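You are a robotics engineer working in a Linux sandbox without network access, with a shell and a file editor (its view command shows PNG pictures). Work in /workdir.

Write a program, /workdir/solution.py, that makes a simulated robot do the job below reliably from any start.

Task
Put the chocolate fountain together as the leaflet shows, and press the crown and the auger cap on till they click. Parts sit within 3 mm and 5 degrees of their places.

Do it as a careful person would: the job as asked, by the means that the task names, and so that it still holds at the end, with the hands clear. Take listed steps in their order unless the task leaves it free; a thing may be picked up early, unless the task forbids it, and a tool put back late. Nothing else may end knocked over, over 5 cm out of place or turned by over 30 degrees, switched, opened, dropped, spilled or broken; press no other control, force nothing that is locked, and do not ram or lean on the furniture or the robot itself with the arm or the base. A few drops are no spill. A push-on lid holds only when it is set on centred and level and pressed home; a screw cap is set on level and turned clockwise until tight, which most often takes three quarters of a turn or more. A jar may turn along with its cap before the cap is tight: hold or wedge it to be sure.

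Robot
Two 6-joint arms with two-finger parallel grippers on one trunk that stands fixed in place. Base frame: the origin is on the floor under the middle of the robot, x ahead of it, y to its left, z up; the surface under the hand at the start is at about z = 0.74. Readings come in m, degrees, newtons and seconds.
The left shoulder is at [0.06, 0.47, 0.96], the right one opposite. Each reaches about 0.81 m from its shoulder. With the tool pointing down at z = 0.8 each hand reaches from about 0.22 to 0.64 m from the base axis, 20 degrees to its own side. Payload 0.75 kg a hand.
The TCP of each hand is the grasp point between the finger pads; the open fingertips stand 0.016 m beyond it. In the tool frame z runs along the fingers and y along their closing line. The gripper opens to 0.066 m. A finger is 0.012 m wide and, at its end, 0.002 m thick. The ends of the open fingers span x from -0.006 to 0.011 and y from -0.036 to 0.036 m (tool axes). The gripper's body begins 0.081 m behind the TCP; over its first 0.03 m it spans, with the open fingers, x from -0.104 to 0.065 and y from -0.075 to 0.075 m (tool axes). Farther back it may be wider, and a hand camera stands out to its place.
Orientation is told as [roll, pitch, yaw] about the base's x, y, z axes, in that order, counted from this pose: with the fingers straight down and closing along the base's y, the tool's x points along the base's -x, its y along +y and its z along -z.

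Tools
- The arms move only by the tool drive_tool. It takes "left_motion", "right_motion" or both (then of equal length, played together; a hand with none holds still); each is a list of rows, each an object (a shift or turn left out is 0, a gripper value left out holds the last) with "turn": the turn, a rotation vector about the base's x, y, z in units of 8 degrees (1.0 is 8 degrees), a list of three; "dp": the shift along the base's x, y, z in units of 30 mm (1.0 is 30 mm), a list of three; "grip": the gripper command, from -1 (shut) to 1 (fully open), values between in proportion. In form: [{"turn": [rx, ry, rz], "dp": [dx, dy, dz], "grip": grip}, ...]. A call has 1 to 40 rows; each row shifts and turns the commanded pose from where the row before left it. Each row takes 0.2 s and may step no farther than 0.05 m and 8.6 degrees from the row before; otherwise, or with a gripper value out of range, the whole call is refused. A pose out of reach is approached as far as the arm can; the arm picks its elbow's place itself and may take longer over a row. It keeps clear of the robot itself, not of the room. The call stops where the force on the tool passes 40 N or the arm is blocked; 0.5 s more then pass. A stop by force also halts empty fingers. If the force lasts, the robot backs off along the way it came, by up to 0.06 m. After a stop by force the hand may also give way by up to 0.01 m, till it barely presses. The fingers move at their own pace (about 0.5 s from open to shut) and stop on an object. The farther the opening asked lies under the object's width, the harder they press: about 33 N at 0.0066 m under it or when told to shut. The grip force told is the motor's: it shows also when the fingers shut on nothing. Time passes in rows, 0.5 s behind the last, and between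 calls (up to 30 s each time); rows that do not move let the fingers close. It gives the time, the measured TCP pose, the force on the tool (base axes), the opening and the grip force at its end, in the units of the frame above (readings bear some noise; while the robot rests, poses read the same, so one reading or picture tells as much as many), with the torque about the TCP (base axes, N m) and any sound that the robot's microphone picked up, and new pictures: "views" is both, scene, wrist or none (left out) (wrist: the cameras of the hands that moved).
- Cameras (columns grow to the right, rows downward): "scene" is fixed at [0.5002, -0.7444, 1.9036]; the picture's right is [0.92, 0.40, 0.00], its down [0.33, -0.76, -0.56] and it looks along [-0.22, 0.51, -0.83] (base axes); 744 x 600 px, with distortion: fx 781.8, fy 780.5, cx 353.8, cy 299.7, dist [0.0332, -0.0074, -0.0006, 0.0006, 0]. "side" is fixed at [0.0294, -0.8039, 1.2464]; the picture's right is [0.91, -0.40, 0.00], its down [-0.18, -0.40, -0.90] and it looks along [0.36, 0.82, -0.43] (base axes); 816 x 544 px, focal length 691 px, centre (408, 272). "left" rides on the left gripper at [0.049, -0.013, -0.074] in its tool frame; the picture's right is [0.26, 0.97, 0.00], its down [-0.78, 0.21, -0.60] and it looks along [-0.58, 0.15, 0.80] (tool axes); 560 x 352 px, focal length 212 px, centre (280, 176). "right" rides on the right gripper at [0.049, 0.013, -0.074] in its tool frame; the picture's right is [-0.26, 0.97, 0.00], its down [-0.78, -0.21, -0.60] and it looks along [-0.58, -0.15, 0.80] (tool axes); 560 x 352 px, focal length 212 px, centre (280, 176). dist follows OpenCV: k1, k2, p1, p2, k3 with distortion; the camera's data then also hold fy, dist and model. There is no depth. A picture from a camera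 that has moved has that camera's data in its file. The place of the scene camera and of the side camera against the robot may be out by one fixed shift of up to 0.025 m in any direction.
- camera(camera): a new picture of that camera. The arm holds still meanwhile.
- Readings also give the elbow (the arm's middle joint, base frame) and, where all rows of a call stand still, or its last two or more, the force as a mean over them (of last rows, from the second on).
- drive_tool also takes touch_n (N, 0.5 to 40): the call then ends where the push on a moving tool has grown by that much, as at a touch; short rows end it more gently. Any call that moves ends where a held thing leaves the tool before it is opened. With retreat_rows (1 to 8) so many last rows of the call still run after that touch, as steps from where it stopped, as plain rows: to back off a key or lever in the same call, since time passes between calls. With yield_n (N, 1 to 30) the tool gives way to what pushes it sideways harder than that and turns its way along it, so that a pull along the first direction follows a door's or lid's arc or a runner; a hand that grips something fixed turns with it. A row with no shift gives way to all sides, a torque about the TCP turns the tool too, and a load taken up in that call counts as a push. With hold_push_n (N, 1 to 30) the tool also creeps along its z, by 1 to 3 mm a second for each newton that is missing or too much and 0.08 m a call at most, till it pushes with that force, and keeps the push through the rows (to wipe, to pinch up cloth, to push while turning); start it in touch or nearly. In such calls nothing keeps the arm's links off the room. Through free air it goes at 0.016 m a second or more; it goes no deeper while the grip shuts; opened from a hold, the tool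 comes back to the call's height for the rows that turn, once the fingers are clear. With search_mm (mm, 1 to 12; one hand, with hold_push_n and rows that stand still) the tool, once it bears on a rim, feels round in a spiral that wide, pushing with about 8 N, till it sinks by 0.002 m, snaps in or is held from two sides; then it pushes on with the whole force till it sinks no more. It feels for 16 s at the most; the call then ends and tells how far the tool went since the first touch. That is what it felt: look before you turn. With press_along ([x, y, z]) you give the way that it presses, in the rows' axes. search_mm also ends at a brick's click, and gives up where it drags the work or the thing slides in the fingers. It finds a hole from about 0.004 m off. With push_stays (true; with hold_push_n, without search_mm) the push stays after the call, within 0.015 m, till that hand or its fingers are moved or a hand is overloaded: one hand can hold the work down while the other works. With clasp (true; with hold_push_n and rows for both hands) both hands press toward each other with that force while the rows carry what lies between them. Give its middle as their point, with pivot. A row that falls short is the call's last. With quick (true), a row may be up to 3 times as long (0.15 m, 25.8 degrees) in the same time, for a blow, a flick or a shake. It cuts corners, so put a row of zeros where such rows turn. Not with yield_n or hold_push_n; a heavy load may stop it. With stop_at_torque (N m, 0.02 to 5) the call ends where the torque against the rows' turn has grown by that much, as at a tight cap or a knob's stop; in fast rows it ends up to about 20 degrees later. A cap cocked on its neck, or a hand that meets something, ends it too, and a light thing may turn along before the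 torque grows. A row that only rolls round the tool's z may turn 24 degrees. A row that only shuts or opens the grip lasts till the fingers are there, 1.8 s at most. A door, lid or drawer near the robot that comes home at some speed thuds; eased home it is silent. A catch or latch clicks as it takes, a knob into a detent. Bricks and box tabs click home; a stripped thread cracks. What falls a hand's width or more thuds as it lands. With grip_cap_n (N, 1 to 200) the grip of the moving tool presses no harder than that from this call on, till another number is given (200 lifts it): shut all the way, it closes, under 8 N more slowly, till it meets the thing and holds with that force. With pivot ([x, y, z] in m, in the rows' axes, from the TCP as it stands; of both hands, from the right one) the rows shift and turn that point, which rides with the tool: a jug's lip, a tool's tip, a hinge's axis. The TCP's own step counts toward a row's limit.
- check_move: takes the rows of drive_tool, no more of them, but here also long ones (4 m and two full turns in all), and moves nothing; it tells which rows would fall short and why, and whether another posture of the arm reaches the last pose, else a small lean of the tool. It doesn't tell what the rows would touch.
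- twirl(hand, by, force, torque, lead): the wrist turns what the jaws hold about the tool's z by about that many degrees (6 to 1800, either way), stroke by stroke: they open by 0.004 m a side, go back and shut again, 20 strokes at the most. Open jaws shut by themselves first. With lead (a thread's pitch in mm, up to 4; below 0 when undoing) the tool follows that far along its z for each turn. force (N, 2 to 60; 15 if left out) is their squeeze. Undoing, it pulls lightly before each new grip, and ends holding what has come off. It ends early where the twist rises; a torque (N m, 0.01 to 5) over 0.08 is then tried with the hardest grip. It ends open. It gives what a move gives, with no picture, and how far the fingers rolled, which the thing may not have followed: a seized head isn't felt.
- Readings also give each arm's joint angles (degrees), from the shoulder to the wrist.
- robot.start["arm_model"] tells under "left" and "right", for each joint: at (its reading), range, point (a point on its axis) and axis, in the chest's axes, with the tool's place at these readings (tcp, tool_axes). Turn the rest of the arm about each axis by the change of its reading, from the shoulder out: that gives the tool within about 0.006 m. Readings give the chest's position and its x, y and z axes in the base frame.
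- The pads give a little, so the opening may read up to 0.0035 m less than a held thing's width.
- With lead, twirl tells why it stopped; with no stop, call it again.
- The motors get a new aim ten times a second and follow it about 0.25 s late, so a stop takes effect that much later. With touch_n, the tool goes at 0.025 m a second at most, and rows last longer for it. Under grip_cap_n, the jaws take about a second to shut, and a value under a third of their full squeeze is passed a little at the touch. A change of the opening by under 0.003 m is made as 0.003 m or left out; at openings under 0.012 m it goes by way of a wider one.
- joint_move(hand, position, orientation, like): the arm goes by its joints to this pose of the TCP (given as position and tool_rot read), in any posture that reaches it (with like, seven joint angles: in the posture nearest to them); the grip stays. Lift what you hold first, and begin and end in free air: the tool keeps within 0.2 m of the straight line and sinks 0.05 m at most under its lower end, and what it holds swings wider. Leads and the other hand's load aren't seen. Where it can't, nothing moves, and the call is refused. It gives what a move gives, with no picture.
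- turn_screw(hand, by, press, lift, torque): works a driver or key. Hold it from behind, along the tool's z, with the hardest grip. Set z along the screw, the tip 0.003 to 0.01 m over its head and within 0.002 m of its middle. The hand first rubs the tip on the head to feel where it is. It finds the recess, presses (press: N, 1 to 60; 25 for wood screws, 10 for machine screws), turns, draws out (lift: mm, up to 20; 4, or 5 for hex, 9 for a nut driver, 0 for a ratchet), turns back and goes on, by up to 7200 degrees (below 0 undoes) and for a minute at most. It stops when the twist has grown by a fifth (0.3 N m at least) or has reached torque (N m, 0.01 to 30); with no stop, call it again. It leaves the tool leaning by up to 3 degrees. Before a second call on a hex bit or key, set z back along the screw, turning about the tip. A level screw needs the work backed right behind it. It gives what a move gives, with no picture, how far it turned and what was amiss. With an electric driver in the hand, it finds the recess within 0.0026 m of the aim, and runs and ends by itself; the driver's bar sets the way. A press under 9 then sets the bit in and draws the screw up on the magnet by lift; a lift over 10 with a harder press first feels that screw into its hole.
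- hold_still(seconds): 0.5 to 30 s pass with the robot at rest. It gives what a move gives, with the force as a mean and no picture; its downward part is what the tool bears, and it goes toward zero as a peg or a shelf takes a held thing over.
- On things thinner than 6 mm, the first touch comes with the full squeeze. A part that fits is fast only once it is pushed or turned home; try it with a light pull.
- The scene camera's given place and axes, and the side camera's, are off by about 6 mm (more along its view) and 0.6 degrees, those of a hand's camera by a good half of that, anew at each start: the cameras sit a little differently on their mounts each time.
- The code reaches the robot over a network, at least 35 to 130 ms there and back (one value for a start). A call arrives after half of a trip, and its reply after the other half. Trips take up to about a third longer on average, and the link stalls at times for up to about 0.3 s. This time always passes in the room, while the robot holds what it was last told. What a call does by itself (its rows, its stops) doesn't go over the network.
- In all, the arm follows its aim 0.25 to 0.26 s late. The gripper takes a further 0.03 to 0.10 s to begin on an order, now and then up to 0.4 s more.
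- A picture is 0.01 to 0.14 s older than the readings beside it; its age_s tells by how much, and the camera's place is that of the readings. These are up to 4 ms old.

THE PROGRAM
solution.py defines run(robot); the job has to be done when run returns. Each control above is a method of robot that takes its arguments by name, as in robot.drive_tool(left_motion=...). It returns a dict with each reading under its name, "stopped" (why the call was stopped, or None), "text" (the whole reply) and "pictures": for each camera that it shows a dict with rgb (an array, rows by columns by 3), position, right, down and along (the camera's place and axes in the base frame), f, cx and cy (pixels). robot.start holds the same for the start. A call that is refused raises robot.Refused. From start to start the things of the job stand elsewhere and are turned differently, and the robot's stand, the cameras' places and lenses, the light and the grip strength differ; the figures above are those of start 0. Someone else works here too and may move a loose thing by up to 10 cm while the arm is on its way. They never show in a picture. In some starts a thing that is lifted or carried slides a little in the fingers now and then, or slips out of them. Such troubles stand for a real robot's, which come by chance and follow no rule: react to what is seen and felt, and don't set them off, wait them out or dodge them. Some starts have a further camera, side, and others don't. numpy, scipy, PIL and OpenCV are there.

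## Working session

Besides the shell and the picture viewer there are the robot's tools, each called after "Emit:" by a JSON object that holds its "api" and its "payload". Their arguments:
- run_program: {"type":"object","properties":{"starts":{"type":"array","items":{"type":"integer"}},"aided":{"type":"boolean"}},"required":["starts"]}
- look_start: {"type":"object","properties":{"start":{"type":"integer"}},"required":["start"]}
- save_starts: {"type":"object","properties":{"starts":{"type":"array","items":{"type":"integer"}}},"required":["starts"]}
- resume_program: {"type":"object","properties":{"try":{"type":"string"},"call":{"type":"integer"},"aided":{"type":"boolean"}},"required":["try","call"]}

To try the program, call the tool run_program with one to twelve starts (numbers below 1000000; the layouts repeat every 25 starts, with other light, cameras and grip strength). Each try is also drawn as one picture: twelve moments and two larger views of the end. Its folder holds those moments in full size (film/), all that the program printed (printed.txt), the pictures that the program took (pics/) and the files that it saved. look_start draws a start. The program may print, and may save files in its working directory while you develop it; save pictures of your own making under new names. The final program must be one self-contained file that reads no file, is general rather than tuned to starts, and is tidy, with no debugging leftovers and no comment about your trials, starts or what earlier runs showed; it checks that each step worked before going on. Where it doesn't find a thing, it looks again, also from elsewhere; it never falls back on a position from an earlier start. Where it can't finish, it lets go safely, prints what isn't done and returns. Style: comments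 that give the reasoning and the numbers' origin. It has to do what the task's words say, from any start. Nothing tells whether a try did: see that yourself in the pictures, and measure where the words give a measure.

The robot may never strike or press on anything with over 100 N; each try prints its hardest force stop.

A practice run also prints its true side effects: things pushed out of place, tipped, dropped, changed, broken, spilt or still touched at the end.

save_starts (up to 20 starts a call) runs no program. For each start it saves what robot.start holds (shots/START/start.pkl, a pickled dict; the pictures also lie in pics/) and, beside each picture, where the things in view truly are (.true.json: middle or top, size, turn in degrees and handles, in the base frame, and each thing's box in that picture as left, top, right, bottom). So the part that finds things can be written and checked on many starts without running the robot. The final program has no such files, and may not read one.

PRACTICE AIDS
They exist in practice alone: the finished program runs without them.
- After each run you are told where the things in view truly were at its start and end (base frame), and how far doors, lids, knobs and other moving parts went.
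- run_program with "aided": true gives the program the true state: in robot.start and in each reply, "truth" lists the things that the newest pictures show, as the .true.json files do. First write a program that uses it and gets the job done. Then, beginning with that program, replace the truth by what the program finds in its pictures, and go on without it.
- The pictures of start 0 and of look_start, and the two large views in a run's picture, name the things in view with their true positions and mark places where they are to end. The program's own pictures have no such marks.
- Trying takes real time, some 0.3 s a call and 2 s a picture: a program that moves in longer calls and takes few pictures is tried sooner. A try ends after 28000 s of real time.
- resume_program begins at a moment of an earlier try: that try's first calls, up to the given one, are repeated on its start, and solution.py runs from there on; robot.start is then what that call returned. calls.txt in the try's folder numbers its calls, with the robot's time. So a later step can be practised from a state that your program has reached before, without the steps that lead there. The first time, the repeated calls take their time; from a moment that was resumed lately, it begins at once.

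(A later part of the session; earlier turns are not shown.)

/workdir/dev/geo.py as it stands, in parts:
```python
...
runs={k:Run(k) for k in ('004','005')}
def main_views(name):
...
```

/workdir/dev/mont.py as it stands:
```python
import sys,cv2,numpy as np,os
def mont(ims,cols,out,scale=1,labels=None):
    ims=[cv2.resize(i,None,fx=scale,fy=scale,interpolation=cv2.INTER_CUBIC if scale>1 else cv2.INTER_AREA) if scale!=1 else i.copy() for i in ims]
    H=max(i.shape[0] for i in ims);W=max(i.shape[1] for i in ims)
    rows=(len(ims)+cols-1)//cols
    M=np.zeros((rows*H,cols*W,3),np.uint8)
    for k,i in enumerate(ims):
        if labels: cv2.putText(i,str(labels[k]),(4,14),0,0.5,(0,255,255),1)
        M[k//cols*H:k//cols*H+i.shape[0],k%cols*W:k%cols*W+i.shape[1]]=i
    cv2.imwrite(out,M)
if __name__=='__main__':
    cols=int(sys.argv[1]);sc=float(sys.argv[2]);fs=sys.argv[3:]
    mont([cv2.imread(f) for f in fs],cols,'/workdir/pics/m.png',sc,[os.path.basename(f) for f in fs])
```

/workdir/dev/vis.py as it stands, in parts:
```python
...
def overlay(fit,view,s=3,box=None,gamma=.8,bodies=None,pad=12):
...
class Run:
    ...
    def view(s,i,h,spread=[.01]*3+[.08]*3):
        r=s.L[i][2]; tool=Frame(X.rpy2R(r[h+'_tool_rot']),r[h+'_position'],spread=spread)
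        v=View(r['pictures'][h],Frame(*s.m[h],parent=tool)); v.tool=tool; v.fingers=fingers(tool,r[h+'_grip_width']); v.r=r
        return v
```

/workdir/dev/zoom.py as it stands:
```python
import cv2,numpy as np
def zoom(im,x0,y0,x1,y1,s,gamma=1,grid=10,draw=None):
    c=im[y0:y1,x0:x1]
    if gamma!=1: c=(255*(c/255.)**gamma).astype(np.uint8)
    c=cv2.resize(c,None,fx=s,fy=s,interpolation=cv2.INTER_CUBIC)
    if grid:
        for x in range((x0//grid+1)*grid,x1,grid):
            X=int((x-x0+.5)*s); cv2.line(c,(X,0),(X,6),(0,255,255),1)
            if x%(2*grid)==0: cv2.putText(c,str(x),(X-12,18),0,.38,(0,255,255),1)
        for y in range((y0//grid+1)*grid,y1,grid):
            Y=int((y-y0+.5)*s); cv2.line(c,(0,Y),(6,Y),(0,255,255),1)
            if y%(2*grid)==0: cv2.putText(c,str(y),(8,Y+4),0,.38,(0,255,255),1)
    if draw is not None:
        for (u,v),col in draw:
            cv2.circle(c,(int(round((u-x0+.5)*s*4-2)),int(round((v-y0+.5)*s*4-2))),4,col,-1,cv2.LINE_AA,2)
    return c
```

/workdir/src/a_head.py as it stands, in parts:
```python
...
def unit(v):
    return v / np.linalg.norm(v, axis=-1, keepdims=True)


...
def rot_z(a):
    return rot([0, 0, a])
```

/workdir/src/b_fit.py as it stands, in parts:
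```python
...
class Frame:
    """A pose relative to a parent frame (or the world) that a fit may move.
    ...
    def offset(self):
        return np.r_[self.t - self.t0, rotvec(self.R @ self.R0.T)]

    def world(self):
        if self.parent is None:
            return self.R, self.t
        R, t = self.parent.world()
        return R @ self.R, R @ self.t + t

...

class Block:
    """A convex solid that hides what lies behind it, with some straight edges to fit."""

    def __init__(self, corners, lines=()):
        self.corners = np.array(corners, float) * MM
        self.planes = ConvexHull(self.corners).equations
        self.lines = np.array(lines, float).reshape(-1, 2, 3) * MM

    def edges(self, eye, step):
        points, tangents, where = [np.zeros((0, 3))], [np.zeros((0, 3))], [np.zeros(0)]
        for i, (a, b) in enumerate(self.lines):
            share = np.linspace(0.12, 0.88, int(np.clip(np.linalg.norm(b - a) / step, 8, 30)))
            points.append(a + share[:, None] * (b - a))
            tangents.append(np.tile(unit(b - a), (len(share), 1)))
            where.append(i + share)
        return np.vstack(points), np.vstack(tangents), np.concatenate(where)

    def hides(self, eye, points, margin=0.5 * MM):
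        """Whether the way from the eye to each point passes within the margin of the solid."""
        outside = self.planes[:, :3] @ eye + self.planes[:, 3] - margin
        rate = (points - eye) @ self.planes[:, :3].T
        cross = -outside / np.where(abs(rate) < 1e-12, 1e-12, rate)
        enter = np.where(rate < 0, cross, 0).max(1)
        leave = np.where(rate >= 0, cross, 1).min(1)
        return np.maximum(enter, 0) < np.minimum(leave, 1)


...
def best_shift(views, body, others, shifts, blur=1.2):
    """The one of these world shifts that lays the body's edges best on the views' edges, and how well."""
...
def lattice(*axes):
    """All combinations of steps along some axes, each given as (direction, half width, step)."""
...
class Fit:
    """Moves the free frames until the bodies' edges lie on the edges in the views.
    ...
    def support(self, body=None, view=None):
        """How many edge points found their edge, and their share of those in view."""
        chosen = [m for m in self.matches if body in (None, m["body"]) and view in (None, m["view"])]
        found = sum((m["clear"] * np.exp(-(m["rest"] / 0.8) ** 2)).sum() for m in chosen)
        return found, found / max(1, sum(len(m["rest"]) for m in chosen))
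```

```bash
cd /workdir; cat src/c_model.py dev/vis.py dev/explib.py
```

```text
# ---------------------------------------------------------------------------
# The hands and the parts (mm, measured from close pictures)
# ---------------------------------------------------------------------------

SIDE = {"left": -1, "right": 1}

# The finger on the tool's +y side, shut.  Its three straight outlines (the tip
# and the two flanks) tell where the hand's camera sits against the fingers.
FINGER_LINES = np.array([[[9.58, 0, 15.66], [0.54, -0.16, 15.41]],
                         [[-1.1, -0.1, 15.64], [-25.38, 6.61, -51.6]],
                         [[8.15, 2.18, 16.69], [17.81, 22.43, -30.63]]])
FINGER_BLADE = [[9.6, 0, 15.7], [-1.1, 0, 15.7], [8.6, 2.3, 16.3], [-1, 2.3, 16], [-28, 7.4, -59],
                [17.8, 22.5, -30.6], [18, 4.6, -30.6], [-21, 30, -55], [20, 7.4, -59], [20, 35, -59]]
FINGER_KNUCKLE = [[x, y, z] for y in (6, 36)
                  for x, z in ((18, -35), (27, -45), (28, -54), (21, -60), (21, -85), (-20, -85), (-20, -58))]
FINGER_BLOCKS = {s: (Block(np.multiply(FINGER_BLADE, [1, s, 1]), FINGER_LINES * [1, s, 1]),
                     Block(np.multiply(FINGER_KNUCKLE, [1, s, 1]))) for s in (-1, 1)}


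def fingers(tool, opening):
    """The two blades and the two knuckles of a hand at this opening."""
    return [Frame(t=[0, s * opening / 2, 0], parent=tool, shape=FINGER_BLOCKS[s][i]) for i in (0, 1) for s in (-1, 1)]


import sys,glob,pickle,json,os
sys.path.insert(0,'/workdir/dev')
for f in sorted(glob.glob('/workdir/src/[a-y]_*.py')): exec(compile(open(f).read(),f,'exec'))
import explib as X
from zoom import zoom
from mont import mont
np.set_printoptions(suppress=True,linewidth=200)
def shot(s): return pickle.load(open(f'/workdir/shots/{s}/start.pkl','rb'))
def truth(s):
    th={}
    for p in glob.glob(f'/workdir/shots/{s}/pics/*.true.json'):
        for t in json.load(open(p))['things']: th[(t['name'],tuple(t['centre']))]=t
    return list(th.values())
def bgr(v): return (v.rgb[:,:,::-1]*255).astype(np.uint8)
def overlay(fit,view,s=3,box=None,gamma=.8,bodies=None,pad=12):
    d=[];P=[]
    for m in fit.matches:
        if m['view'] is view and (bodies is None or m['body'] in bodies):
            ok=m['clear']*np.exp(-(m.get('rest',m['offset'])/.8)**2)
            px=m['pixels']
            d+=[(p,(0,255,0) if o>.5 else (0,255,255) if o>.15 else (0,0,255)) for p,o in zip(px,ok)]; P.append(px)
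    if box is None:
        if not P: return np.zeros((10,10,3),np.uint8)
        P=np.vstack(P); box=np.r_[np.maximum(P.min(0)-pad,0),np.minimum(P.max(0)+pad,view.size)].astype(int)
    if s>20: s=min(8,s/max(box[2]-box[0],box[3]-box[1]))
    return zoom(bgr(view),*box,s,gamma,0,d)
def nominal_mount(h):
    s=X.SG[h]; t=np.array([.0485,s*.013,-.0743]); z=unit(np.array([-.577,-s*.153,.802])); x=np.array([-s*.256,.967,0]); x=unit(x-z*(x@z))
    return np.c_[x,np.cross(z,x),z],t
def schur(fit,shape_jac,P,width=.7,reach=1.5):
    """normal equations of extra parameters with the fit's poses eliminated"""
    fit.match(reach)
    J=np.vstack([fit.jacobian(m) for m in fit.matches]); S=np.vstack([shape_jac(m) for m in fit.matches])
    o=np.concatenate([m['offset'] for m in fit.matches]); w=np.concatenate([m['clear'] for m in fit.matches])/(1+(o/width)**2)**2
    prior=block_diag(*[f.weight for f in fit.free]); pull=-prior@np.concatenate([f.offset() for f in fit.free])
    A=prior+J.T@(w[:,None]*J); B=J.T@(w[:,None]*S); Ai=np.linalg.inv(A)
    for m in fit.matches: m['rest']=m['offset']
    return S.T@(w[:,None]*S)-B.T@Ai@B, S.T@(w*o)-B.T@Ai@(pull+J.T@(w*o))
def calib_mount(st,h):
    tool=Frame(); m=Frame(*nominal_mount(h),parent=tool,spread=[.0035]*3+[.004]*3); v=View(st['pictures'][h],m); w=st[h+'_grip_width']
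    both=Frame(parent=tool,shape=Block(FINGER_BLADE,np.vstack([(FINGER_LINES+[0,w*500,0])*[1,k,1] for k in (-1,1)])))
    sh,sc=best_shift([v],both,[],lattice(([1,0,0],.011,.001),([0,1,0],.011,.001),([0,0,1],.009,.003)),2.0); m.t=m.t-sh
    Fit([v],[both],reaches=(6,4,3,2,1.5)); return m.R,m.t
class Run:
    def __init__(s,name):
        s.L=pickle.load(open(glob.glob(f'/workdir/runs/{name}*/log.pkl')[0],'rb')); s.m={h:calib_mount(s.L[0][2],h) for h in SIDE}
        s.truth=s.L[0][2].get('truth')
        s.pics=[(i,h) for i,l in enumerate(s.L) for h in SIDE if h in l[2].get('pictures',{})]
    def view(s,i,h,spread=[.01]*3+[.08]*3):
        r=s.L[i][2]; tool=Frame(X.rpy2R(r[h+'_tool_rot']),r[h+'_position'],spread=spread)
        v=View(r['pictures'][h],Frame(*s.m[h],parent=tool)); v.tool=tool; v.fingers=fingers(tool,r[h+'_grip_width']); v.r=r
        return v
import numpy as np, pickle, time, os, sys
from scipy.spatial.transform import Rotation as Rot
R0=np.diag([-1.,1.,-1.])
SH={'left':np.array([.06,.47,.96]),'right':np.array([.06,-.47,.96])}
def rpy2R(r): return Rot.from_euler('xyz',r,degrees=True).as_matrix()@R0
def toolR(az,tilt,roll=0):
    return Rot.from_euler('z',az,degrees=True).as_matrix()@Rot.from_euler('y',-tilt,degrees=True).as_matrix()@R0@Rot.from_euler('z',roll,degrees=True).as_matrix()
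def azim(h,p): return np.degrees(np.arctan2(p[1]-SH[h][1],p[0]-SH[h][0]))
class Exp:
    def __init__(s,robot):
        s.r=robot; s.last=robot.start; s.log=[('start',{},robot.start,None)]
        s.cmd={h:(np.array(s.last[h+'_position']),R0.copy()) for h in SH}
    def pose(s,h): return np.array(s.last[h+'_position']),rpy2R(s.last[h+'_tool_rot'])
    def call(s,name,**k):
        t=time.time(); r=getattr(s.r,name)(**k)
        s.log.append((name,k,r,dict(s.cmd)))
        if 'left_position' in r: s.last=r
        s.dt=time.time()-t
        return r
    def rows(s,h,p,R,step=.03,rstep=6,grip=None):
        p0,Ra=s.cmd[h]; rv=Rot.from_matrix(R@Ra.T).as_rotvec(degrees=True); d=np.asarray(p)-p0
        n=max(1,int(np.ceil(max(np.linalg.norm(d)/step,np.linalg.norm(rv)/rstep))))
        rows=[{'dp':(d/n/.03).tolist(),'turn':(rv/n/8).tolist()} for i in range(n)]
        if grip is not None: rows[0]['grip']=grip
        return rows
    def move(s,h,p,R=None,step=.03,still=1,grip=None,rstep=6,tag='',**k):
        if R is None: R=s.cmd[h][1]
        rows=s.rows(h,p,R,step,rstep,grip)+[{'dp':[0,0,0]}]*still
        s.cmd[h]=(np.array(p,float),R)
        while rows:
            kk=dict(k)
            if len(rows)>40: kk.pop('views',None)
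            r=s.call('drive_tool',**{h+'_motion':rows[:40]},**kk); rows=rows[40:]
            if r['stopped']: break
        pm,Rm=s.pose(h)
        print(len(s.log)-1,tag,h,'cmd',np.round(p,4),'err mm',np.round((pm-p)*1e3,1),'deg',np.round(Rot.from_matrix(Rm@R.T).as_rotvec(degrees=True),1),'F',r[h+'_force'],'w',r[h+'_grip_width'],r[h+'_grasp_force'],'t',r['time_s'],'%.1fs'%s.dt,r['stopped'] or '')
        return r
    def jmove(s,h,p,R,tag=''):
        q=np.degrees(ik(h,p,R)); rpy=Rot.from_matrix(R@R0.T).as_euler('xyz',degrees=True)
        r=s.call('joint_move',hand=h,position=list(map(float,p)),orientation=rpy.tolist(),like=np.insert(q,2,0).tolist())
        s.cmd[h]=(np.array(p,float),R)
        print(len(s.log)-1,tag,'jmove',h,'dq',np.round(np.degrees(Q(r,h))-q,2),'q',np.round(q,1),r['time_s'],r['stopped'] or '')
    def pmove(s,h,p,tilt,tag='',step=.03,still=1,grip=None,**k):
        '''in-plane move'''
        p0,Ra=s.cmd[h]; p=np.array(p,float); a0=azim(h,p0); u=np.array([np.cos(np.radians(a0)),np.sin(np.radians(a0)),0])
        t0=np.degrees(np.arctan2(Ra[:,2]@u,-Ra[2,2]))
        n=max(1,int(np.ceil(max(np.linalg.norm(p-p0)/step,abs(tilt-t0)/5,abs(azim(h,p)-a0)/5))))
        rows=[];pp,Rp=p0,Ra
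        for i in range(1,n+1):
            pi=p0+(p-p0)*i/n; Ri=toolR(azim(h,pi),t0+(tilt-t0)*i/n)
            rows.append({'dp':((pi-pp)/.03).tolist(),'turn':(Rot.from_matrix(Ri@Rp.T).as_rotvec(degrees=True)/8).tolist()}); pp,Rp=pi,Ri
        if grip is not None: rows[0]['grip']=grip
        s.cmd[h]=(pp,Rp)
        r=s.call('drive_tool',**{h+'_motion':rows+[{'dp':[0,0,0]}]*still},**k)
        q=ik(h,pp,Rp)
        print(len(s.log)-1,tag,h,np.round(p,3),tilt,'dp',np.round((s.pose(h)[0]-p)*1e3,1),'dq',np.round(np.degrees(Q(r,h)-q),1) if q is not None else None,'q5 %.0f'%r[h+'_joint angles'][5],'F',r[h+'_force'],'w',r[h+'_grip_width'],r[h+'_grasp_force'],r['stopped'] or '',[r[x] for x in r if 'reach' in x or 'sound' in x or 'hear' in x] or '')
        return r
    def save(s,name='log.pkl'):
        pickle.dump([(a,b,{k:v for k,v in c.items()},d) for a,b,c,d in s.log],open(name,'wb'))
    def thing(s,n):
        for _,_,r,_ in s.log[::-1]:
            for t in r.get('truth',[]) or []:
                if t['name']==n: return t
def rx(a): c,s=np.cos(a),np.sin(a); return np.array([[1,0,0],[0,c,-s],[0,s,c]])
def ry(a): c,s=np.cos(a),np.sin(a); return np.array([[c,0,s],[0,1,0],[-s,0,c]])
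def rz(a): c,s=np.cos(a),np.sin(a); return np.array([[c,-s,0],[s,c,0],[0,0,1]])
SG={'left':-1,'right':1}
CT=np.array([[0,0,1],[0,1,0],[-1,0,0.]])
def fk(h,q):
    s=SG[h]; R=rz(s*q[0])@ry(q[1]); p=SH[h]+R@[.06,0,.3]
    R=R@ry(q[2]-np.pi/2); p=p+R@[.3,0,0]
    R=R@rx(s*q[3])@ry(q[4])@rx(s*q[5])@CT
    return p+R@[0,0,.1998],R
def ik(h,p,R,like=None):
    s=SG[h]; w=np.asarray(p)-R[:,2]*.1998-SH[h]; az=np.arctan2(w[1],w[0]); r=np.hypot(w[0],w[1]); d=np.hypot(r,w[2]); a=np.hypot(.06,.3); b=.3
    if d>a+b: return None
    el=np.arctan2(w[2],r); up=el+np.arccos((a*a+d*d-b*b)/(2*a*d)); fo=el-np.arccos((b*b+d*d-a*a)/(2*b*d))
    q1=np.pi/2-up-np.arctan2(.06,.3); q2=np.pi/2-fo-q1
    M=(rz(az)@ry(-fo)).T@R@CT.T
    q4=np.arccos(np.clip(M[0,0],-1,1)); q3=np.arctan2(M[1,0],-M[2,0]); q5=np.arctan2(M[0,1],M[0,2])
    if abs(q4)<1e-6: q3=0; q5=np.arctan2(M[2,1],M[1,1])
    wrap=lambda a:(a+np.pi)%(2*np.pi)-np.pi
    c=[np.array([s*az,q1,q2,s*q3,q4,s*q5]),np.array([s*az,q1,q2,s*wrap(q3+np.pi),-q4,s*wrap(q5+np.pi)])]
    if like is None: like=np.zeros(6)
    return min(c,key=lambda q:abs(q[3]-like[3]))
def Q(r,h): return np.radians(np.delete(r[h+'_joint angles'],2))
```

View /workdir/start0/pics/000_scene.png

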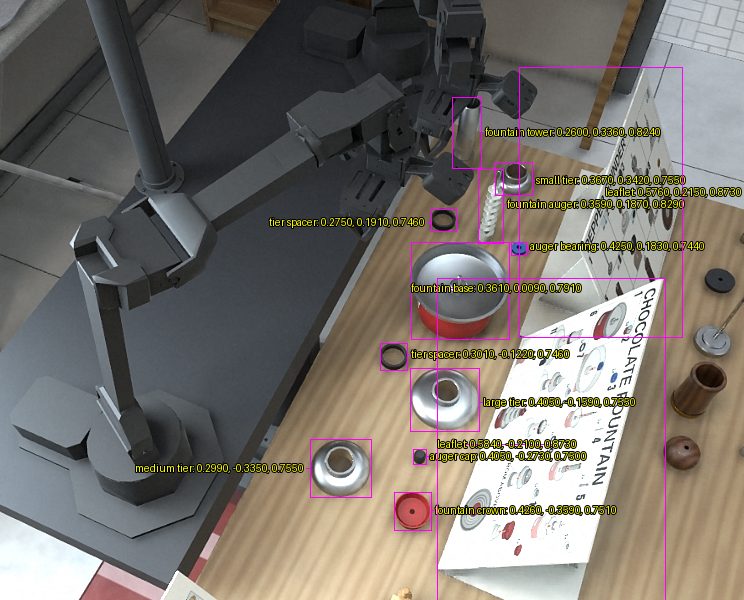

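```bash
cd /workdir; cat dev/e2.py dev/geo2.py dev/zoom.py dev/mont.py; ls runs/005_start2 runs/005_start2/pics | head -80; cat shots/0/pics/000_scene.true.json | head -c 3000
```

```text
def run(robot):
    e=Exp(robot)
    try:
        T=lambda n:np.array(e.thing(n)['centre'])
        def U(h,c): a=np.radians(azim(h,c)); return np.array([np.cos(a),np.sin(a),0])
        for h,p in (('left',[.25,.27,1.08]),('right',[.3,-.3,1.05])):
            e.jmove(h,p,toolR(azim(h,p),0))
        # fingers
        for h,p in (('right',[.34,-.40,.83]),('left',[.26,.29,.82])):
            e.pmove(h,[p[0],p[1],1.0],-10)
            if h=='right':
                e.pmove(h,p,-10)
            for g in (1,.5,0,-.5,-1):
                e.pmove(h,e.cmd[h][0],-10,grip=g,still=4,views='wrist',tag='grip%s'%g)
            e.pmove(h,[p[0],p[1],1.05],0,grip=1)
        h='left'
        c=T('fountain tower'); u=U(h,c)
        e.pmove(h,c*[1,1,0]+[0,0,1.02]-.06*u,54)
        for z,d,t in ((.95,.05,20),(.92,.04,45),(.88,.04,54),(.84,.04,54),(.84,.02,54)):
            e.pmove(h,c*[1,1,0]+[0,0,z]-d*u,t,views='wrist',tag='tower')
        e.pmove(h,c*[1,1,0]+[0,0,1.0]-.06*u,45)
        c=T('auger bearing'); u=U(h,c)
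        e.pmove(h,c*[1,1,0]+[0,0,1.0]-.02*u,10)
        for z,d,t in ((.85,.0,10),(.79,.0,10),(.775,.0,25)):
            e.pmove(h,c*[1,1,0]+[0,0,z]-d*u,t,views='wrist',tag='bearing')
        e.pmove(h,c*[1,1,0]+[0,0,1.0]-.02*u,30)
        c=T('fountain auger'); u=U(h,c)
        e.pmove(h,c*[1,1,0]+[0,0,1.0]-.05*u,45)
        for z,d,t in ((.94,.02,30),(.91,.01,54),(.87,.03,54),(.83,.03,54),(.80,.025,45)):
            e.pmove(h,c*[1,1,0]+[0,0,z]-d*u,t,views='wrist',tag='auger')
        e.pmove(h,c*[1,1,0]+[0,0,1.0]-.06*u,45)
        c=T('small tier'); u=U(h,c)
        e.pmove(h,c*[1,1,0]+[0,0,1.0]-.04*u,30)
        for z,d,t in ((.82,.02,20),(.79,.03,45)):
            e.pmove(h,c*[1,1,0]+[0,0,z]-d*u,t,views='wrist',tag='small')
        e.pmove(h,[.28,.2,1.05],45)
        h='right'
        c=T('fountain base'); u=U(h,c)
        e.pmove(h,c*[1,1,0]+[0,0,1.0]-.1*u,30)
        for z,d,t in ((.95,.03,20),(.90,.02,20),(.87,.02,30),(.87,.05,50),(.87,.12,54),(.83,.12,54)):
            e.pmove(h,c*[1,1,0]+[0,0,z]-d*u,t,views='wrist',tag='base')
        e.pmove(h,c*[1,1,0]+[0,0,1.0]-.12*u,54)
        for n,vs in (('large tier',((.83,.03,20),(.80,.06,45))),('fountain crown',((.80,.01,10),(.775,.02,45))),('auger cap',((.79,0,10),(.775,.0,45)))):
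            c=T(n); u=U(h,c)
            e.pmove(h,c*[1,1,0]+[0,0,.9]-.04*u,30)
            for z,d,t in vs: e.pmove(h,c*[1,1,0]+[0,0,z]-d*u,t,views='wrist',tag=n)
            e.pmove(h,c*[1,1,0]+[0,0,.9]-.04*u,30)
        # each other
        e.pmove('right',[.3,-.1,1.1],45)
        for t,z in ((54,1.08),(0,1.03),(90,1.1)):
            e.pmove('left',[.33,.04,z],t)
            e.pmove('right',[.27,-.07,1.1],54,views='wrist',tag='other')
        e.call('camera',camera='scene');e.call('camera',camera='side')
    finally:
        e.save()
from geo import *
import geo
M={}
M['fountain base']=(dict(r0=64,z0=8,r1=61,z1=58,r2=70.6,z2=68.5,rr=81,zr=90,ri=76,rf=70,zf=72,rb=14.3,zb=78,zb0=68,rp=4,zp=102,r3=77.3,z3=83.8),dict(rr=.05,zp=.3),
 lambda p:[(0,p['z0']),(p['r0'],p['z0']),(p['r1'],p['z1'],0),(p['r1']-4,p['z2'],0),(p['r2'],p['z2']),(p['r3'],p['z3'],0),(p['rr'],p['zr']),(p['ri'],p['zr']),(p['rf'],p['zf']),(p['rb'],p['zb0']),(p['rb'],p['zb']-1.5,0),(p['rb']-1.5,p['zb'],0),(p['rp'],p['zb'],0),(p['rp'],p['zp']-1,0),(p['rp']-1,p['zp'],0),(0,p['zp'])])
M['fountain tower']=(dict(rs=22,zs=40,r=18.2,rt=17.2,ri=15,h=168),dict(h=.05,rs=.5),lambda p:[(p['ri'],0,0),(p['rs'],0),(p['rs'],p['zs']),(p['r'],p['zs']),(p['r'],p['h']-1.5,0),(p['rt'],p['h']),(p['ri'],p['h']),(p['ri'],0,0)])
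M['auger bearing']=(dict(r=12.5,h=8,ri=4.2),dict(h=.2),lambda p:[(p['ri'],0),(p['r'],0),(p['r'],p['h']),(p['ri'],p['h']),(p['ri'],0)])
M['tier spacer']=(dict(r=23,h=12,ri=19),dict(h=.3,r=.05),lambda p:[(p['ri'],0),(p['r'],0),(p['r'],p['h']),(p['ri'],p['h']),(p['ri'],0)])
M['auger cap']=(dict(r=9,h=20,z1=15,r1=6),dict(h=.05,r=.5),lambda p:[(0,0),(p['r'],0),(p['r'],p['z1'],0),(p['r1'],p['h']),(0,p['h'])])
M['fountain crown']=(dict(r0=22,z1=13,r1=22,r=26,h=22,ri=24.5,rf=21,zf=14,rh=4),dict(h=.3,r=.05),lambda p:[(0,0),(p['r0'],0),(p['r1'],p['z1'],0),(p['r'],p['h']),(p['ri'],p['h']),(p['rf'],p['zf']),(p['rh'],p['zf']),(p['rh'],p['zf']-3,0)])
for n,R in (('large tier',56),('medium tier',46),('small tier',36)):
    d=dome(R,22,17,4)
    M[n]=(dict(R=R,rc=22.5,zc=17,ri=19,h=30,ra=d[0][0],rb=d[1][0],zd=d[2][1]),dict(R=.05,h=.3),
      lambda p,d=d:[(p['ri'],0,0),(p['R'],0),(p['ra'],d[0][1],0),(p['rb'],d[1][1],0),(d[2][0],p['zd'],0),(p['rc'],p['zc']),(p['rc'],p['h']),(p['ri'],p['h']),(p['ri'],0,0)])
M['fountain auger']=(dict(rf=11,zf=20,rc=6.5,zc=146,rs=3,h=178),dict(h=.05),lambda p:[(0,0),(p['rf'],0),(p['rf'],p['zf']),(p['rc'],p['zf']),(p['rc'],p['zc']),(p['rs'],p['zc']),(p['rs'],p['h']),(0,p['h'])])
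def fixed_views(name,starts):
    out=[]
    for s in starts:
        st=shot(s)
        for t in truth(s):
            if t['name']==name:
                for c in ('scene','side'): out.append((st['pictures'][c],np.r_[t['centre'][:2],.74]))
    return out
def refine(name,extra=()):
    p,tight,fn=M[name]; p=dict(p); keys=list(p); p0=np.array([p[k] for k in keys],float); x=p0.copy(); sg=np.array([tight.get(k,4) for k in keys])
    vs=main_views(name); init={}; fx=fixed_views(name,extra)
    for it in range(10):
        prof=lambda x:fn(dict(zip(keys,x))); sh=Turned(prof(x)); D=np.array([(Turned(prof(x+1e-3*e)).rz-sh.rz)/1e-3 for e in np.eye(len(x))])
        A=np.diag(1/sg**2); b=(p0-x)/sg**2; ims=[];lab=[]
        def sj(m):
            R,t=m['body'].world(); loc=(m['points']-t)@R; g=m['slope']@R; rad=(g[:,:2]*unit(loc[:,:2])).sum(1); ix=np.arange(len(sh.rz))
            return np.array([rad*np.interp(m['where'],ix,d[:,0])+g[:,2]*np.interp(m['where'],ix,d[:,1]) for d in D]).T
        wr=(2.5,6) if it<3 else (1.2,3) if it<6 else (.7,1.5)
        for k,i,h,c in vs:
            f,v=fit_view(k,i,h,c,sh,init.get((k,i)) if it>6 else None,(8,6,4,3) if it<3 else (6,4,3,2,1.5) if it<7 else (2,1.5)); init[k,i]=v.tool.R,v.tool.t
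            a,c_=schur(f,sj,len(x),*wr)
            if it<6 or f.support()[1]>.35: A+=a;b+=c_
            if it==9: ims.append(overlay(f,v,370)); lab.append(f'{k} {i} {f.support()[1]:.2f}')
        for pic,c in fx:
            v=View(pic); bd=Frame(t=c,shape=sh,spread=[.02,.02,.01,.012,.012,1e-4]); R=v.frame.R
            s_,sc=best_shift([v],bd,[],lattice((R[:,0],.03,.0015),(R[:,1],.03,.0015))); bd.t=bd.t+s_
            f=Fit([v],[bd],reaches=(3,2,1.5))
            if f.support()[1]>.45 and f.matches: a,c_=schur(f,sj,len(x),wr[0]/1.5,wr[1]/1.5+.5); A+=a;b+=c_
        x=x+np.linalg.solve(A,b)
    print(name,{k:float(round(v,2)) for k,v in zip(keys,x)},np.sqrt(np.diag(np.linalg.inv(A))).round(2),lab)
    return ims,lab
if __name__=='__main__':
    I=[];Lb=[]
    for n in sys.argv[1:]:
        a,b=refine(n,range(0,8)); I+=a;Lb+=b
    mont(I,5,'../pics/m.png',1,Lb)
import cv2,numpy as np
def zoom(im,x0,y0,x1,y1,s,gamma=1,grid=10,draw=None):
    c=im[y0:y1,x0:x1]
    if gamma!=1: c=(255*(c/255.)**gamma).astype(np.uint8)
    c=cv2.resize(c,None,fx=s,fy=s,interpolation=cv2.INTER_CUBIC)
    if grid:
        for x in range((x0//grid+1)*grid,x1,grid):
            X=int((x-x0+.5)*s); cv2.line(c,(X,0),(X,6),(0,255,255),1)
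            if x%(2*grid)==0: cv2.putText(c,str(x),(X-12,18),0,.38,(0,255,255),1)
        for y in range((y0//grid+1)*grid,y1,grid):
            Y=int((y-y0+.5)*s); cv2.line(c,(0,Y),(6,Y),(0,255,255),1)
            if y%(2*grid)==0: cv2.putText(c,str(y),(8,Y+4),0,.38,(0,255,255),1)
    if draw is not None:
        for (u,v),col in draw:
            cv2.circle(c,(int(round((u-x0+.5)*s*4-2)),int(round((v-y0+.5)*s*4-2))),4,col,-1,cv2.LINE_AA,2)
    return c
import sys,cv2,numpy as np,os
def mont(ims,cols,out,scale=1,labels=None):
    ims=[cv2.resize(i,None,fx=scale,fy=scale,interpolation=cv2.INTER_CUBIC if scale>1 else cv2.INTER_AREA) if scale!=1 else i.copy() for i in ims]
    H=max(i.shape[0] for i in ims);W=max(i.shape[1] for i in ims)
    rows=(len(ims)+cols-1)//cols
    M=np.zeros((rows*H,cols*W,3),np.uint8)
    for k,i in enumerate(ims):
        if labels: cv2.putText(i,str(labels[k]),(4,14),0,0.5,(0,255,255),1)
        M[k//cols*H:k//cols*H+i.shape[0],k%cols*W:k%cols*W+i.shape[1]]=i
    cv2.imwrite(out,M)
if __name__=='__main__':
    cols=int(sys.argv[1]);sc=float(sys.argv[2]);fs=sys.argv[3:]
    mont([cv2.imread(f) for f in fs],cols,'/workdir/pics/m.png',sc,[os.path.basename(f) for f in fs])
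runs/005_start2:
calls.txt
film
film.png
log.pkl
pics
printed.txt
solution.py

runs/005_start2/pics:
000_left.json
000_left.png
000_right.json
000_right.png
000_scene.json
000_scene.png
000_side.json
000_side.png
006_right.json
006_right.png
007_right.json
007_right.png
008_right.json
008_right.png
010_right.json
010_right.png
011_right.json
011_right.png
015_left.json
015_left.png
016_left.json
016_left.png
017_left.json
017_left.png
019_left.json
019_left.png
020_left.json
020_left.png
024_left.json
024_left.png
025_left.json
025_left.png
026_left.json
026_left.png
028_left.json
028_left.png
029_left.json
029_left.png
033_left.json
033_left.png
034_left.json
034_left.png
035_left.json
035_left.png
039_left.json
039_left.png
040_left.json
040_left.png
041_left.json
041_left.png
043_left.json
043_left.png
044_left.json
044_left.png
048_left.json
048_left.png
049_left.json
049_left.png
053_right.json
053_right.png
054_right.json
054_right.png
056_right.json
056_right.png
057_right.json
057_right.png
058_right.json
058_right.png
059_right.json
059_right.png
{"time_s": 0.0, "things": [{"name": "fountain base", "centre": [0.361, 0.009, 0.791], "size": [0.162, 0.162, 0.102], "yaw": -85.0, "tilt": 0, "foot_top_z": [0.74, 0.842], "box": [411, 242, 509, 339]}, {"name": "auger bearing", "centre": [0.425, 0.183, 0.744], "size": [0.027, 0.027, 0.008], "yaw": -55.0, "tilt": 0, "foot_top_z": [0.74, 0.748], "box": [511, 242, 526, 255]}, {"name": "fountain auger", "centre": [0.359, 0.187, 0.829], "size": [0.027, 0.027, 0.178], "yaw": -58.0, "tilt": 0, "foot_top_z": [0.74, 0.918], "box": [478, 169, 503, 243]}, {"name": "fountain tower", "centre": [0.26, 0.336, 0.824], "size": [0.044, 0.044, 0.168], "yaw": -78.0, "tilt": 0, "foot_top_z": [0.74, 0.908], "box": [452, 97, 481, 168]}, {"name":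 "large tier", "centre": [0.405, -0.159, 0.755], "size": [0.112, 0.107, 0.03], "yaw": -95.0, "tilt": 0, "foot_top_z": [0.74, 0.77], "box": [410, 368, 479, 431]}, {"name": "tier spacer", "centre": [0.275, 0.191, 0.746], "size": [0.046, 0.044, 0.012], "yaw": -179.0, "tilt": 0, "foot_top_z": [0.74, 0.752], "box": [431, 209, 456, 231]}, {"name": "medium tier", "centre": [0.299, -0.335, 0.755], "size": [0.092, 0.088, 0.03], "yaw": 154.0, "tilt": 0, "foot_top_z": [0.74, 0.77], "box": [310, 439, 371, 497]}, {"name": "tier spacer", "centre": [0.301, -0.122, 0.746], "size": [0.046, 0.044, 0.012], "yaw": -16.0, "tilt": 0, "foot_top_z": [0.74, 0.752], "box": [380, 343, 407, 370]}, {"name": "small tier", "centre": [0.367, 0.342, 0.755], "size": [0.072, 0.068, 0.03], "yaw": -112.0, "tilt": 0, "foot_top_z": [0.74, 0.77], "box": [495, 162, 532, 195]}, {"name": "fountain crown", "centre": [0.426, -0.359, 0.751], "size": [0.052, 0.05, 0.022], "yaw": 56.0, "tilt": 0, "foot_top_z": [0.74, 0.762], "box": [394, 492, 431, 530]}, {"name": "auger cap", "centre": [0.405, -0.273, 0.75], "size": [0.018, 0.018, 0.02], "yaw": -161.0, "tilt": 0, "foot_top_z": [0.74, 0.76], "box": [413, 449, 426, 464]}, {"name": "leaflet", "centre": [0.576, 0.215, 0.873], "size": [0.42, 0.193, 0.265], "yaw": 90.0, "tilt": 0, "foot_top_z": [0.74, 1.005], "box": [519, 67, 682, 337]}, {"name": "leaflet", "centre": [0.584, -0.21, 0.873], "size": [0.42, 0.193, 0.265], "yaw": -90.0, "tilt": 0, "foot_top_z": [0.74, 1.005], "box": [437, 278, 665, 616]}]}
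```

```bash
cd /workdir; cat dev/geo.py; grep -n "auger" runs/005_start2/printed.txt | head; grep -n "auger" runs/004_start0/printed.txt | head; cd dev; python mont.py 2 1.6 ../runs/005_start2/pics/0{39,40,41,43}_left.png
```

```text
from vis import *
def dome(R,rc,hc,n=6):
    return [(rc+(R-rc)*np.cos(a),hc*np.sin(a),0) for a in np.linspace(0,np.pi/2,n+1)[1:-1]]
G={'auger bearing':[(4.4,0),(12,0),(12,8),(4.4,8),(4.4,0)],
'tier spacer':[(19,0),(23,0),(23,12),(19,12),(19,0)],
'auger cap':[(0,0),(9,0),(9,15,0),(6,20),(0,20)],
'fountain crown':[(0,0),(22,0),(22,13,0),(26,22),(24.5,22),(21,14),(4,14),(4,11)],
'fountain tower':[(15,0),(22,0),(22,35),(17.5,35),(17.5,168),(15,168),(15,0)],
'fountain base':[(0,3),(58,3),(58,62),(68,68,0),(81,92),(79,92),(66,72),(13,72),(13,82),(4,82),(4,102),(0,102)],
'fountain auger':[(0,0),(10,0),(10,18),(7,18),(7,148),(3,148),(3,178),(0,178)]}
for n,R in (('large tier',56),('medium tier',46),('small tier',36)):
    G[n]=[(19,0),(R,0)]+dome(R,22,18)+[(22,18),(22,30),(19,30),(19,0)]
runs={k:Run(k) for k in ('004','005')}
def main_views(name):
    out=[]
    for k,run in runs.items():
        for i,h in run.pics[2:]:
            v=run.view(i,h)
            for t in run.truth:
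                if t['name']==name:
                    c=np.array(t['centre']); px=v.project(c); d=np.linalg.norm(c-v.frame.world()[1])
                    if abs(px[0]-280)<70 and 10<px[1]<250 and d<(.24 if t['size'][2]>.05 else .17): out.append((k,i,h,np.r_[c[:2],.74]))
    return out
def fit_view(k,i,h,c,shape,init=None,reaches=(8,6,4,3,2,2,1.5)):
    v=runs[k].view(i,h); b=Frame(t=c,shape=shape)
    if init is None:
        R=v.frame.world()[0]
        sh,sc=best_shift([v],b,v.fingers,lattice((R[:,0],.02,.001),(R[:,1],.02,.001),(R[:,2],.012,.004)),2.0); v.tool.t=v.tool.t-sh
    else: v.tool.R,v.tool.t=init
    return Fit([v],[b],v.fingers,reaches),v
if __name__=='__main__':
    ims=[];lab=[]
    for name in sys.argv[1:]:
        for k,i,h,c in main_views(name):
            f,v=fit_view(k,i,h,c,Turned(G[name])); ims.append(overlay(f,v,370)); lab.append(f'{k} {i} {f.support()[1]:.2f}'); print(name,lab[-1],(v.tool.offset()*([1e3]*3+[57.3]*3)).round(1))
    mont(ims,5,'../pics/m.png',1,lab)
31:31 auger left [0.374 0.153 0.94 ] 30 dp [-3.9  3.6 -7.3] dq [ 0.   0.2  1.  -0.1 -0.3  0.3] q5 32 F [-4.6, 4.9, -1.0] w 0.066 0.0  
32:32 auger left [0.381 0.146 0.91 ] 54 dp [-1.3  1.1 -2.3] dq [ 0.   0.2 -0.   0.3  0.6 -0.1] q5 -12 F [0.7, -1.8, 3.0] w 0.066 0.0  
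33:33 auger left [0.367 0.16  0.87 ] 54 dp [-0.8 -0.  -1.8] dq [ 0.   0.2 -0.2 -0.1  0.7  0.2] q5 -22 F [0.2, -0.7, 3.4] w 0.066 0.0  
34:34 auger left [0.367 0.16  0.83 ] 54 dp [-0.9  0.1 -2.8] dq [ 0.   0.3 -0.2  0.   0.6  0.2] q5 -30 F [0.6, 0.0, 2.8] w 0.066 0.0  
35:35 auger left [0.37  0.157 0.8  ] 45 dp [-3.7  3.9 -4.5] dq [ 0.1  0.1  0.5  1.1  0.4 -0.8] q5 -20 F [-3.3, 4.6, 3.0] w 0.066 0.0  
58:58 auger cap right [ 0.331 -0.413  0.79 ] 10 dp [-6.5  0.5 -1.6] dq [ 0.5 -0.1  0.6 -0.6  0.3  1. ] q5 19 F [-4.9, -0.9, 1.6] w 0.0654 0.0  
59:59 auger cap right [ 0.331 -0.413  0.775] 45 dp [1.8 1.2 0.7] dq [ 0.5 -0.5 -0.5  0.6  1.1 -0.2] q5 -50 F [3.4, 0.4, 3.9] w 0.0654 0.0  
2:[{'name': 'fountain base', 'centre': [0.361, 0.009, 0.791], 'size': [0.162, 0.162, 0.102], 'yaw': -85.0, 'tilt': 0, 'foot_top_z': [0.74, 0.842]}, {'name': 'auger bearing', 'centre': [0.425, 0.183, 0.744], 'size': [0.027, 0.027, 0.008], 'yaw': -55.0, 'tilt': 0, 'foot_top_z': [0.74, 0.748]}, {'name': 'fountain auger', 'centre': [0.359, 0.187, 0.829], 'size': [0.027, 0.027, 0.178], 'yaw': -58.0, 'tilt': 0, 'foot_top_z': [0.74, 0.918]}, {'name': 'fountain tower', 'centre': [0.26, 0.336, 0.824], 'size': [0.044, 0.044, 0.168], 'yaw': -78.0, 'tilt': 0, 'foot_top_z': [0.74, 0.908]}, {'name': 'large tier', 'centre': [0.405, -0.159, 0.755], 'size': [0.112, 0.107, 0.03], 'yaw': -95.0, 'tilt': 0, 'foot_top_z': [0.74, 0.77]}, {'name': 'tier spacer', 'centre': [0.275, 0.191, 0.746], 'size': [0.046, 0.044, 0.012], 'yaw': -179.0, 'tilt': 0, 'foot_top_z': [0.74, 0.752]}, {'name': 'medium tier', 'centre': [0.299, -0.335, 0.755], 'size': [0.092, 0.088, 0.03], 'yaw': 154.0, 'tilt': 0, 'foot_top_z': [0.74, 0.77]}, {'name': 'tier spacer', 'centre': [0.301, -0.122, 0.746], 'size': [0.046, 0.044, 0.012], 'yaw': -16.0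, 'tilt': 0, 'foot_top_z': [0.74, 0.752]}, {'name': 'small tier', 'centre': [0.367, 0.342, 0.755], 'size': [0.072, 0.068, 0.03], 'yaw': -112.0, 'tilt': 0, 'foot_top_z': [0.74, 0.77]}, {'name': 'fountain crown', 'centre': [0.426, -0.359, 0.751], 'size': [0.052, 0.05, 0.022], 'yaw': 56.0, 'tilt': 0, 'foot_top_z': [0.74, 0.762]}, {'name': 'auger cap', 'centre': [0.405, -0.273, 0.75], 'size': [0.018, 0.018, 0.02], 'yaw': -161.0, 'tilt': 0, 'foot_top_z': [0.74, 0.76]}, {'name': 'leaflet', 'centre': [0.576, 0.215, 0.873], 'size': [0.42, 0.193, 0.265], 'yaw': 90.0, 'tilt': 0, 'foot_top_z': [0.74, 1.005]}, {'name': 'leaflet', 'centre': [0.584, -0.21, 0.873], 'size': [0.42, 0.193, 0.265], 'yaw': -90.0, 'tilt': 0, 'foot_top_z': [0.74, 1.005]}]
70:48 auger cap right cmd [ 0.3876 -0.2829  0.79  ] err mm [-0.5 -1.  18.1] deg [-6.9 12.9  0. ] F [0.2, 1.1, 2.4] w 0.066 0.0 t 59.2 0.9s 
72:50 auger cap right cmd [ 0.3876 -0.2829  0.79  ] err mm [ 0.1 -1.4 23. ] deg [-7.2 12.7 -0.1] F [1.4, 0.1, 3.8] w 0.066 0.0 t 62.8 0.9s 
92:70 fountain auger left cmd [0.3808 0.1664 0.959 ] err mm [-0.1  1.8  6.2] deg [-0.9  0.7  0.7] F [2.1, -1.3, 3.3] w 0.066 0.1 t 99.5 1.2s 
```

View /workdir/pics/m.png

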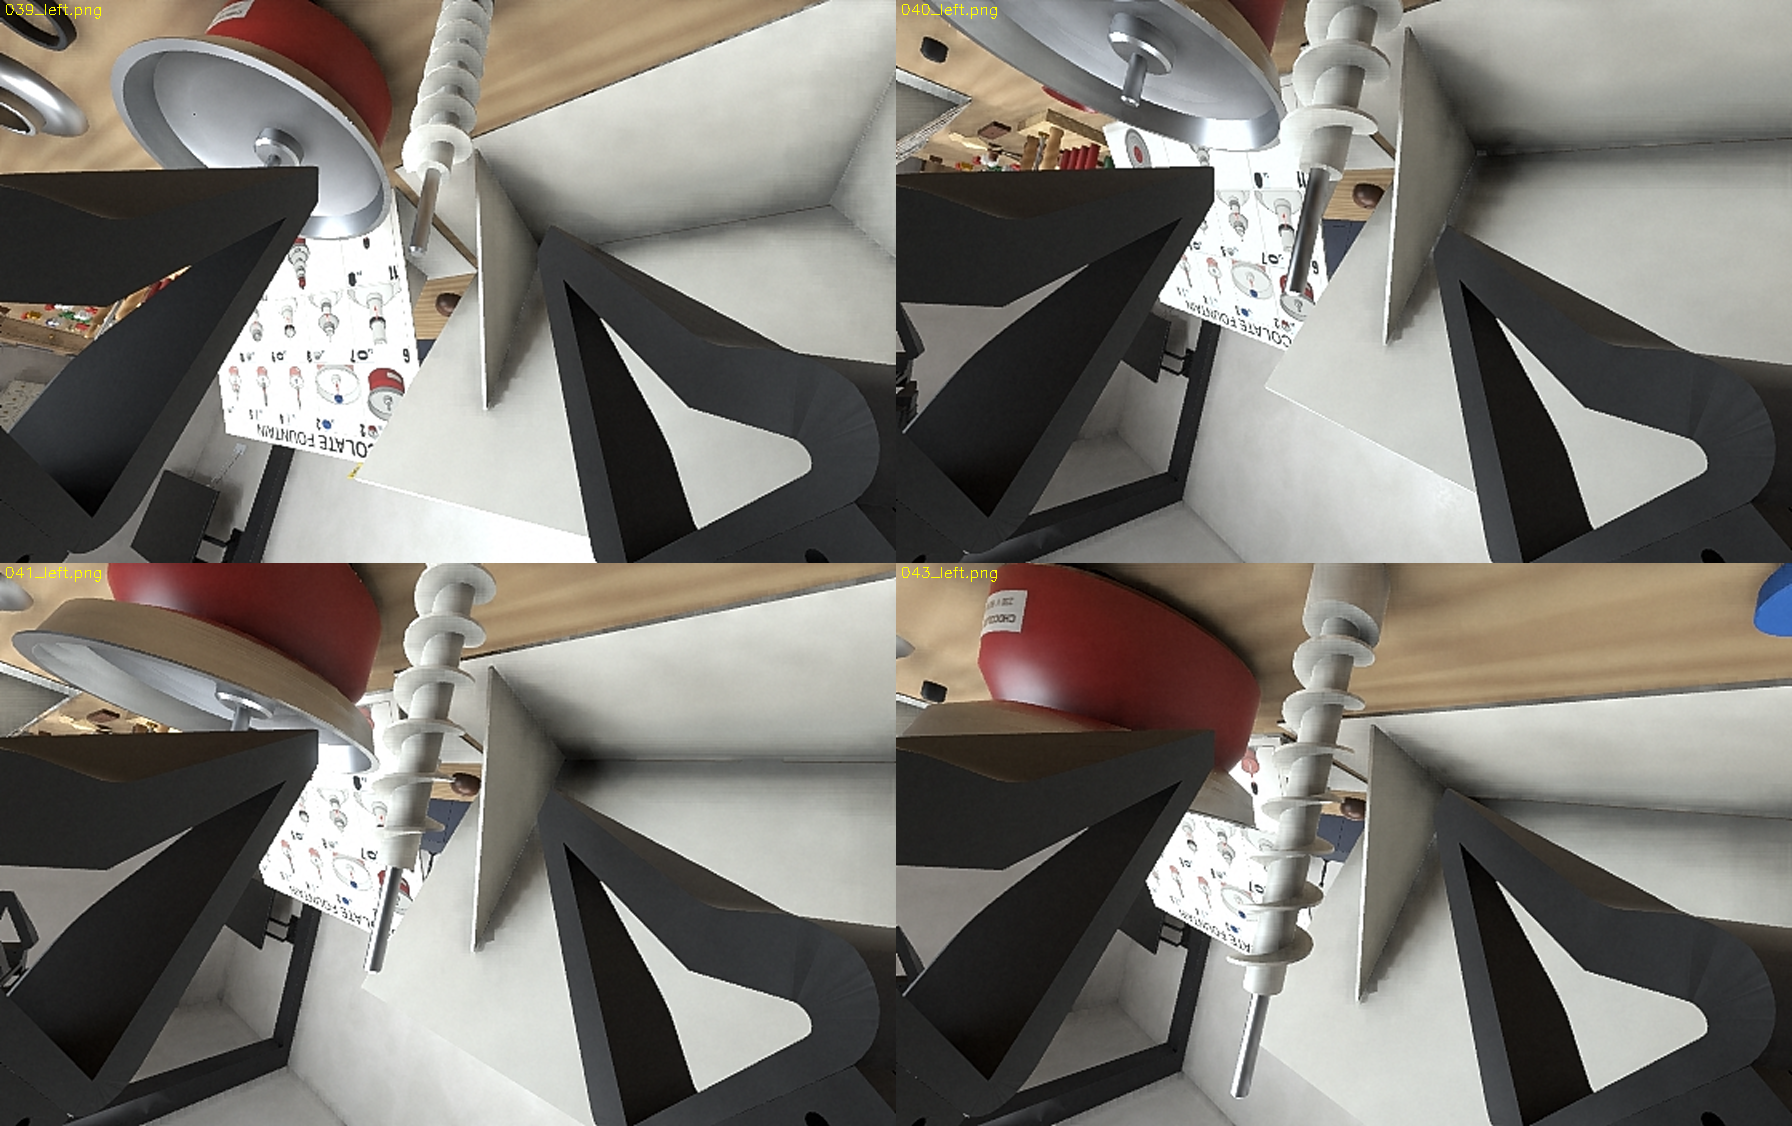

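```bash
cd /workdir; python - <<'E'
import re
s=open('src/b_fit.py').read()
new='''class Screw(Turned):
    """A turned core with a thin right-handed flight round it: its radius, first and last height, pitch (mm)."""

    THICKNESS = 1.6 * MM

    def __init__(self, profile, radius, low, high, pitch):
        super().__init__(profile)
        self.radius, self.low, self.high, self.pitch = np.multiply([radius, low, high, pitch], MM)

    def edges(self, eye, step):
        points, tangents, where = super().edges(eye, step)
        turns = (self.high - self.low) / self.pitch
        share = np.linspace(0, turns, int(turns * np.clip(2 * np.pi * self.radius / step, 10, 40)))
        c, s, z = np.cos(2 * np.pi * share), np.sin(2 * np.pi * share), self.low + self.pitch * share
        # Of the rim's two edges the one that stands out against what lies behind is taken.
        rim = np.c_[self.radius * c, self.radius * s, z]
        outward = np.sign(((eye - rim)[:, :2] * rim[:, :2]).sum(1))
        rim[:, 2] -= outward * np.sign(eye[2] - z) * self.THICKNESS / 2
        along = unit(np.c_[-s, c, 0 * z + self.pitch / (2 * np.pi * self.radius)])
        return np.vstack([points, rim]), np.vstack([tangents, along]), np.r_[where, -1 - share]

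    def hides(self, eye, points, margin=1.5 * MM):
        ray = points - eye
        a, b = (ray[:, :2] ** 2).sum(1) + 1e-12, ray[:, :2] @ eye[:2]
        root = np.sqrt(np.maximum(b * b - a * (eye[:2] @ eye[:2] - self.radius ** 2), 0))
        end = 1 - 2 * margin / np.linalg.norm(ray, axis=1)
        enter, leave = np.clip((-b - root) / a, 0, end), np.clip((-b + root) / a, 0, end)
        way = eye + np.linspace(enter, leave, 5)[..., None] * ray
        turn = np.unwrap(np.arctan2(way[..., 1], way[..., 0]), axis=0) / (2 * np.pi)
        layer = np.floor((way[..., 2] - self.low) / self.pitch - turn)
        within = (way[1:, :, 2] + way[:-1, :, 2] > 2 * self.low) & (way[1:, :, 2] + way[:-1, :, 2] < 2 * self.high)
        return super().hides(eye, points, margin) | ((layer[1:] != layer[:-1]) & within).any(0)


class Block:'''
s=s.replace('class Block:',new,1)
open('src/b_fit.py','w').write(s)
E
cat > dev/geo3.py <<'E'
from geo import *
P=dict(rf=10.8,zf=20,rc=6.5,zc=146,rs=2.8,h=178,R=13.5,lo=24,hi=138,pitch=16.5)
def mk(p): return Screw([(0,0),(p['rf'],0),(p['rf'],p['zf']),(p['rc'],p['zf'],0),(p['rc'],p['zc']),(p['rs'],p['zc'],0),(p['rs'],p['h']),(0,p['h'])],p['R'],p['lo'],p['hi'],p['pitch'])
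vs=[('005',i,'left',None) for i in (31,32,33,34,35)]+[x for x in main_views('fountain auger') if x[0]=='004']
def tr(k): return [t for t in runs[k].truth if t['name']=='fountain auger'][0]
def fitv(k,i,h,sh,yaw=None):
    t=tr(k); c=np.r_[t['centre'][:2],.74]; best=None
    for y in (np.arange(8)*45 if yaw is None else [yaw]):
        v=runs[k].view(i,h,[.01]*3+[.04]*3); b=Frame(rot_z((y+t['yaw'])*DEG),c,shape=sh,spread=[1e-5]*5+[.5])
        R=v.frame.world()[0]
        s_,sc=best_shift([v],b,v.fingers,lattice((R[:,0],.016,.001),(R[:,1],.016,.001),(R[:,2],.012,.004)),1.2); v.tool.t=v.tool.t-s_
        f=Fit([v],[b],v.fingers,(5,4,3,2,2,1.5)); s=f.support()[1]
        if best is None or s>best[0]: best=s,f,v,b,(np.degrees(np.arctan2(b.R[1,0],b.R[0,0]))-t['yaw'])%360
    return best
if __name__=='__main__':
    ims=[];lab=[]
    for k,i,h,_ in vs:
        s,f,v,b,y=fitv(k,i,h,mk(P)); ims.append(overlay(f,v,750)); lab.append(f'{k} {i} {s:.2f} {y:.0f}'); print(lab[-1],(v.tool.offset()*([1e3]*3+[57.3]*3)).round(1))
    mont(ims,8,'../pics/m.png',1,lab)
E
cd dev; time python geo3.py
```

```text
005 31 0.67 326 [-0.1  3.8  3.5 -0.8  0.3 -0. ]
005 32 0.70 352 [ 4.   4.7  1.7 -0.7 -0.2  0.1]
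005 33 0.66 96 [ 4.   4.7 -3.  -0.8 -0.4  0.1]
005 34 0.56 102 [ 5.8  3.9 -3.3 -0.6 -0.2  0.1]
005 35 0.49 131 [ 5.6  3.2 -3.5  0.3  1.3  0.2]
004 70 0.73 45 [-1.3  1.2  3.1 -0.7  1.6  0. ]
real	0m8.946s
user	0m8.239s
sys	0m1.128s
```

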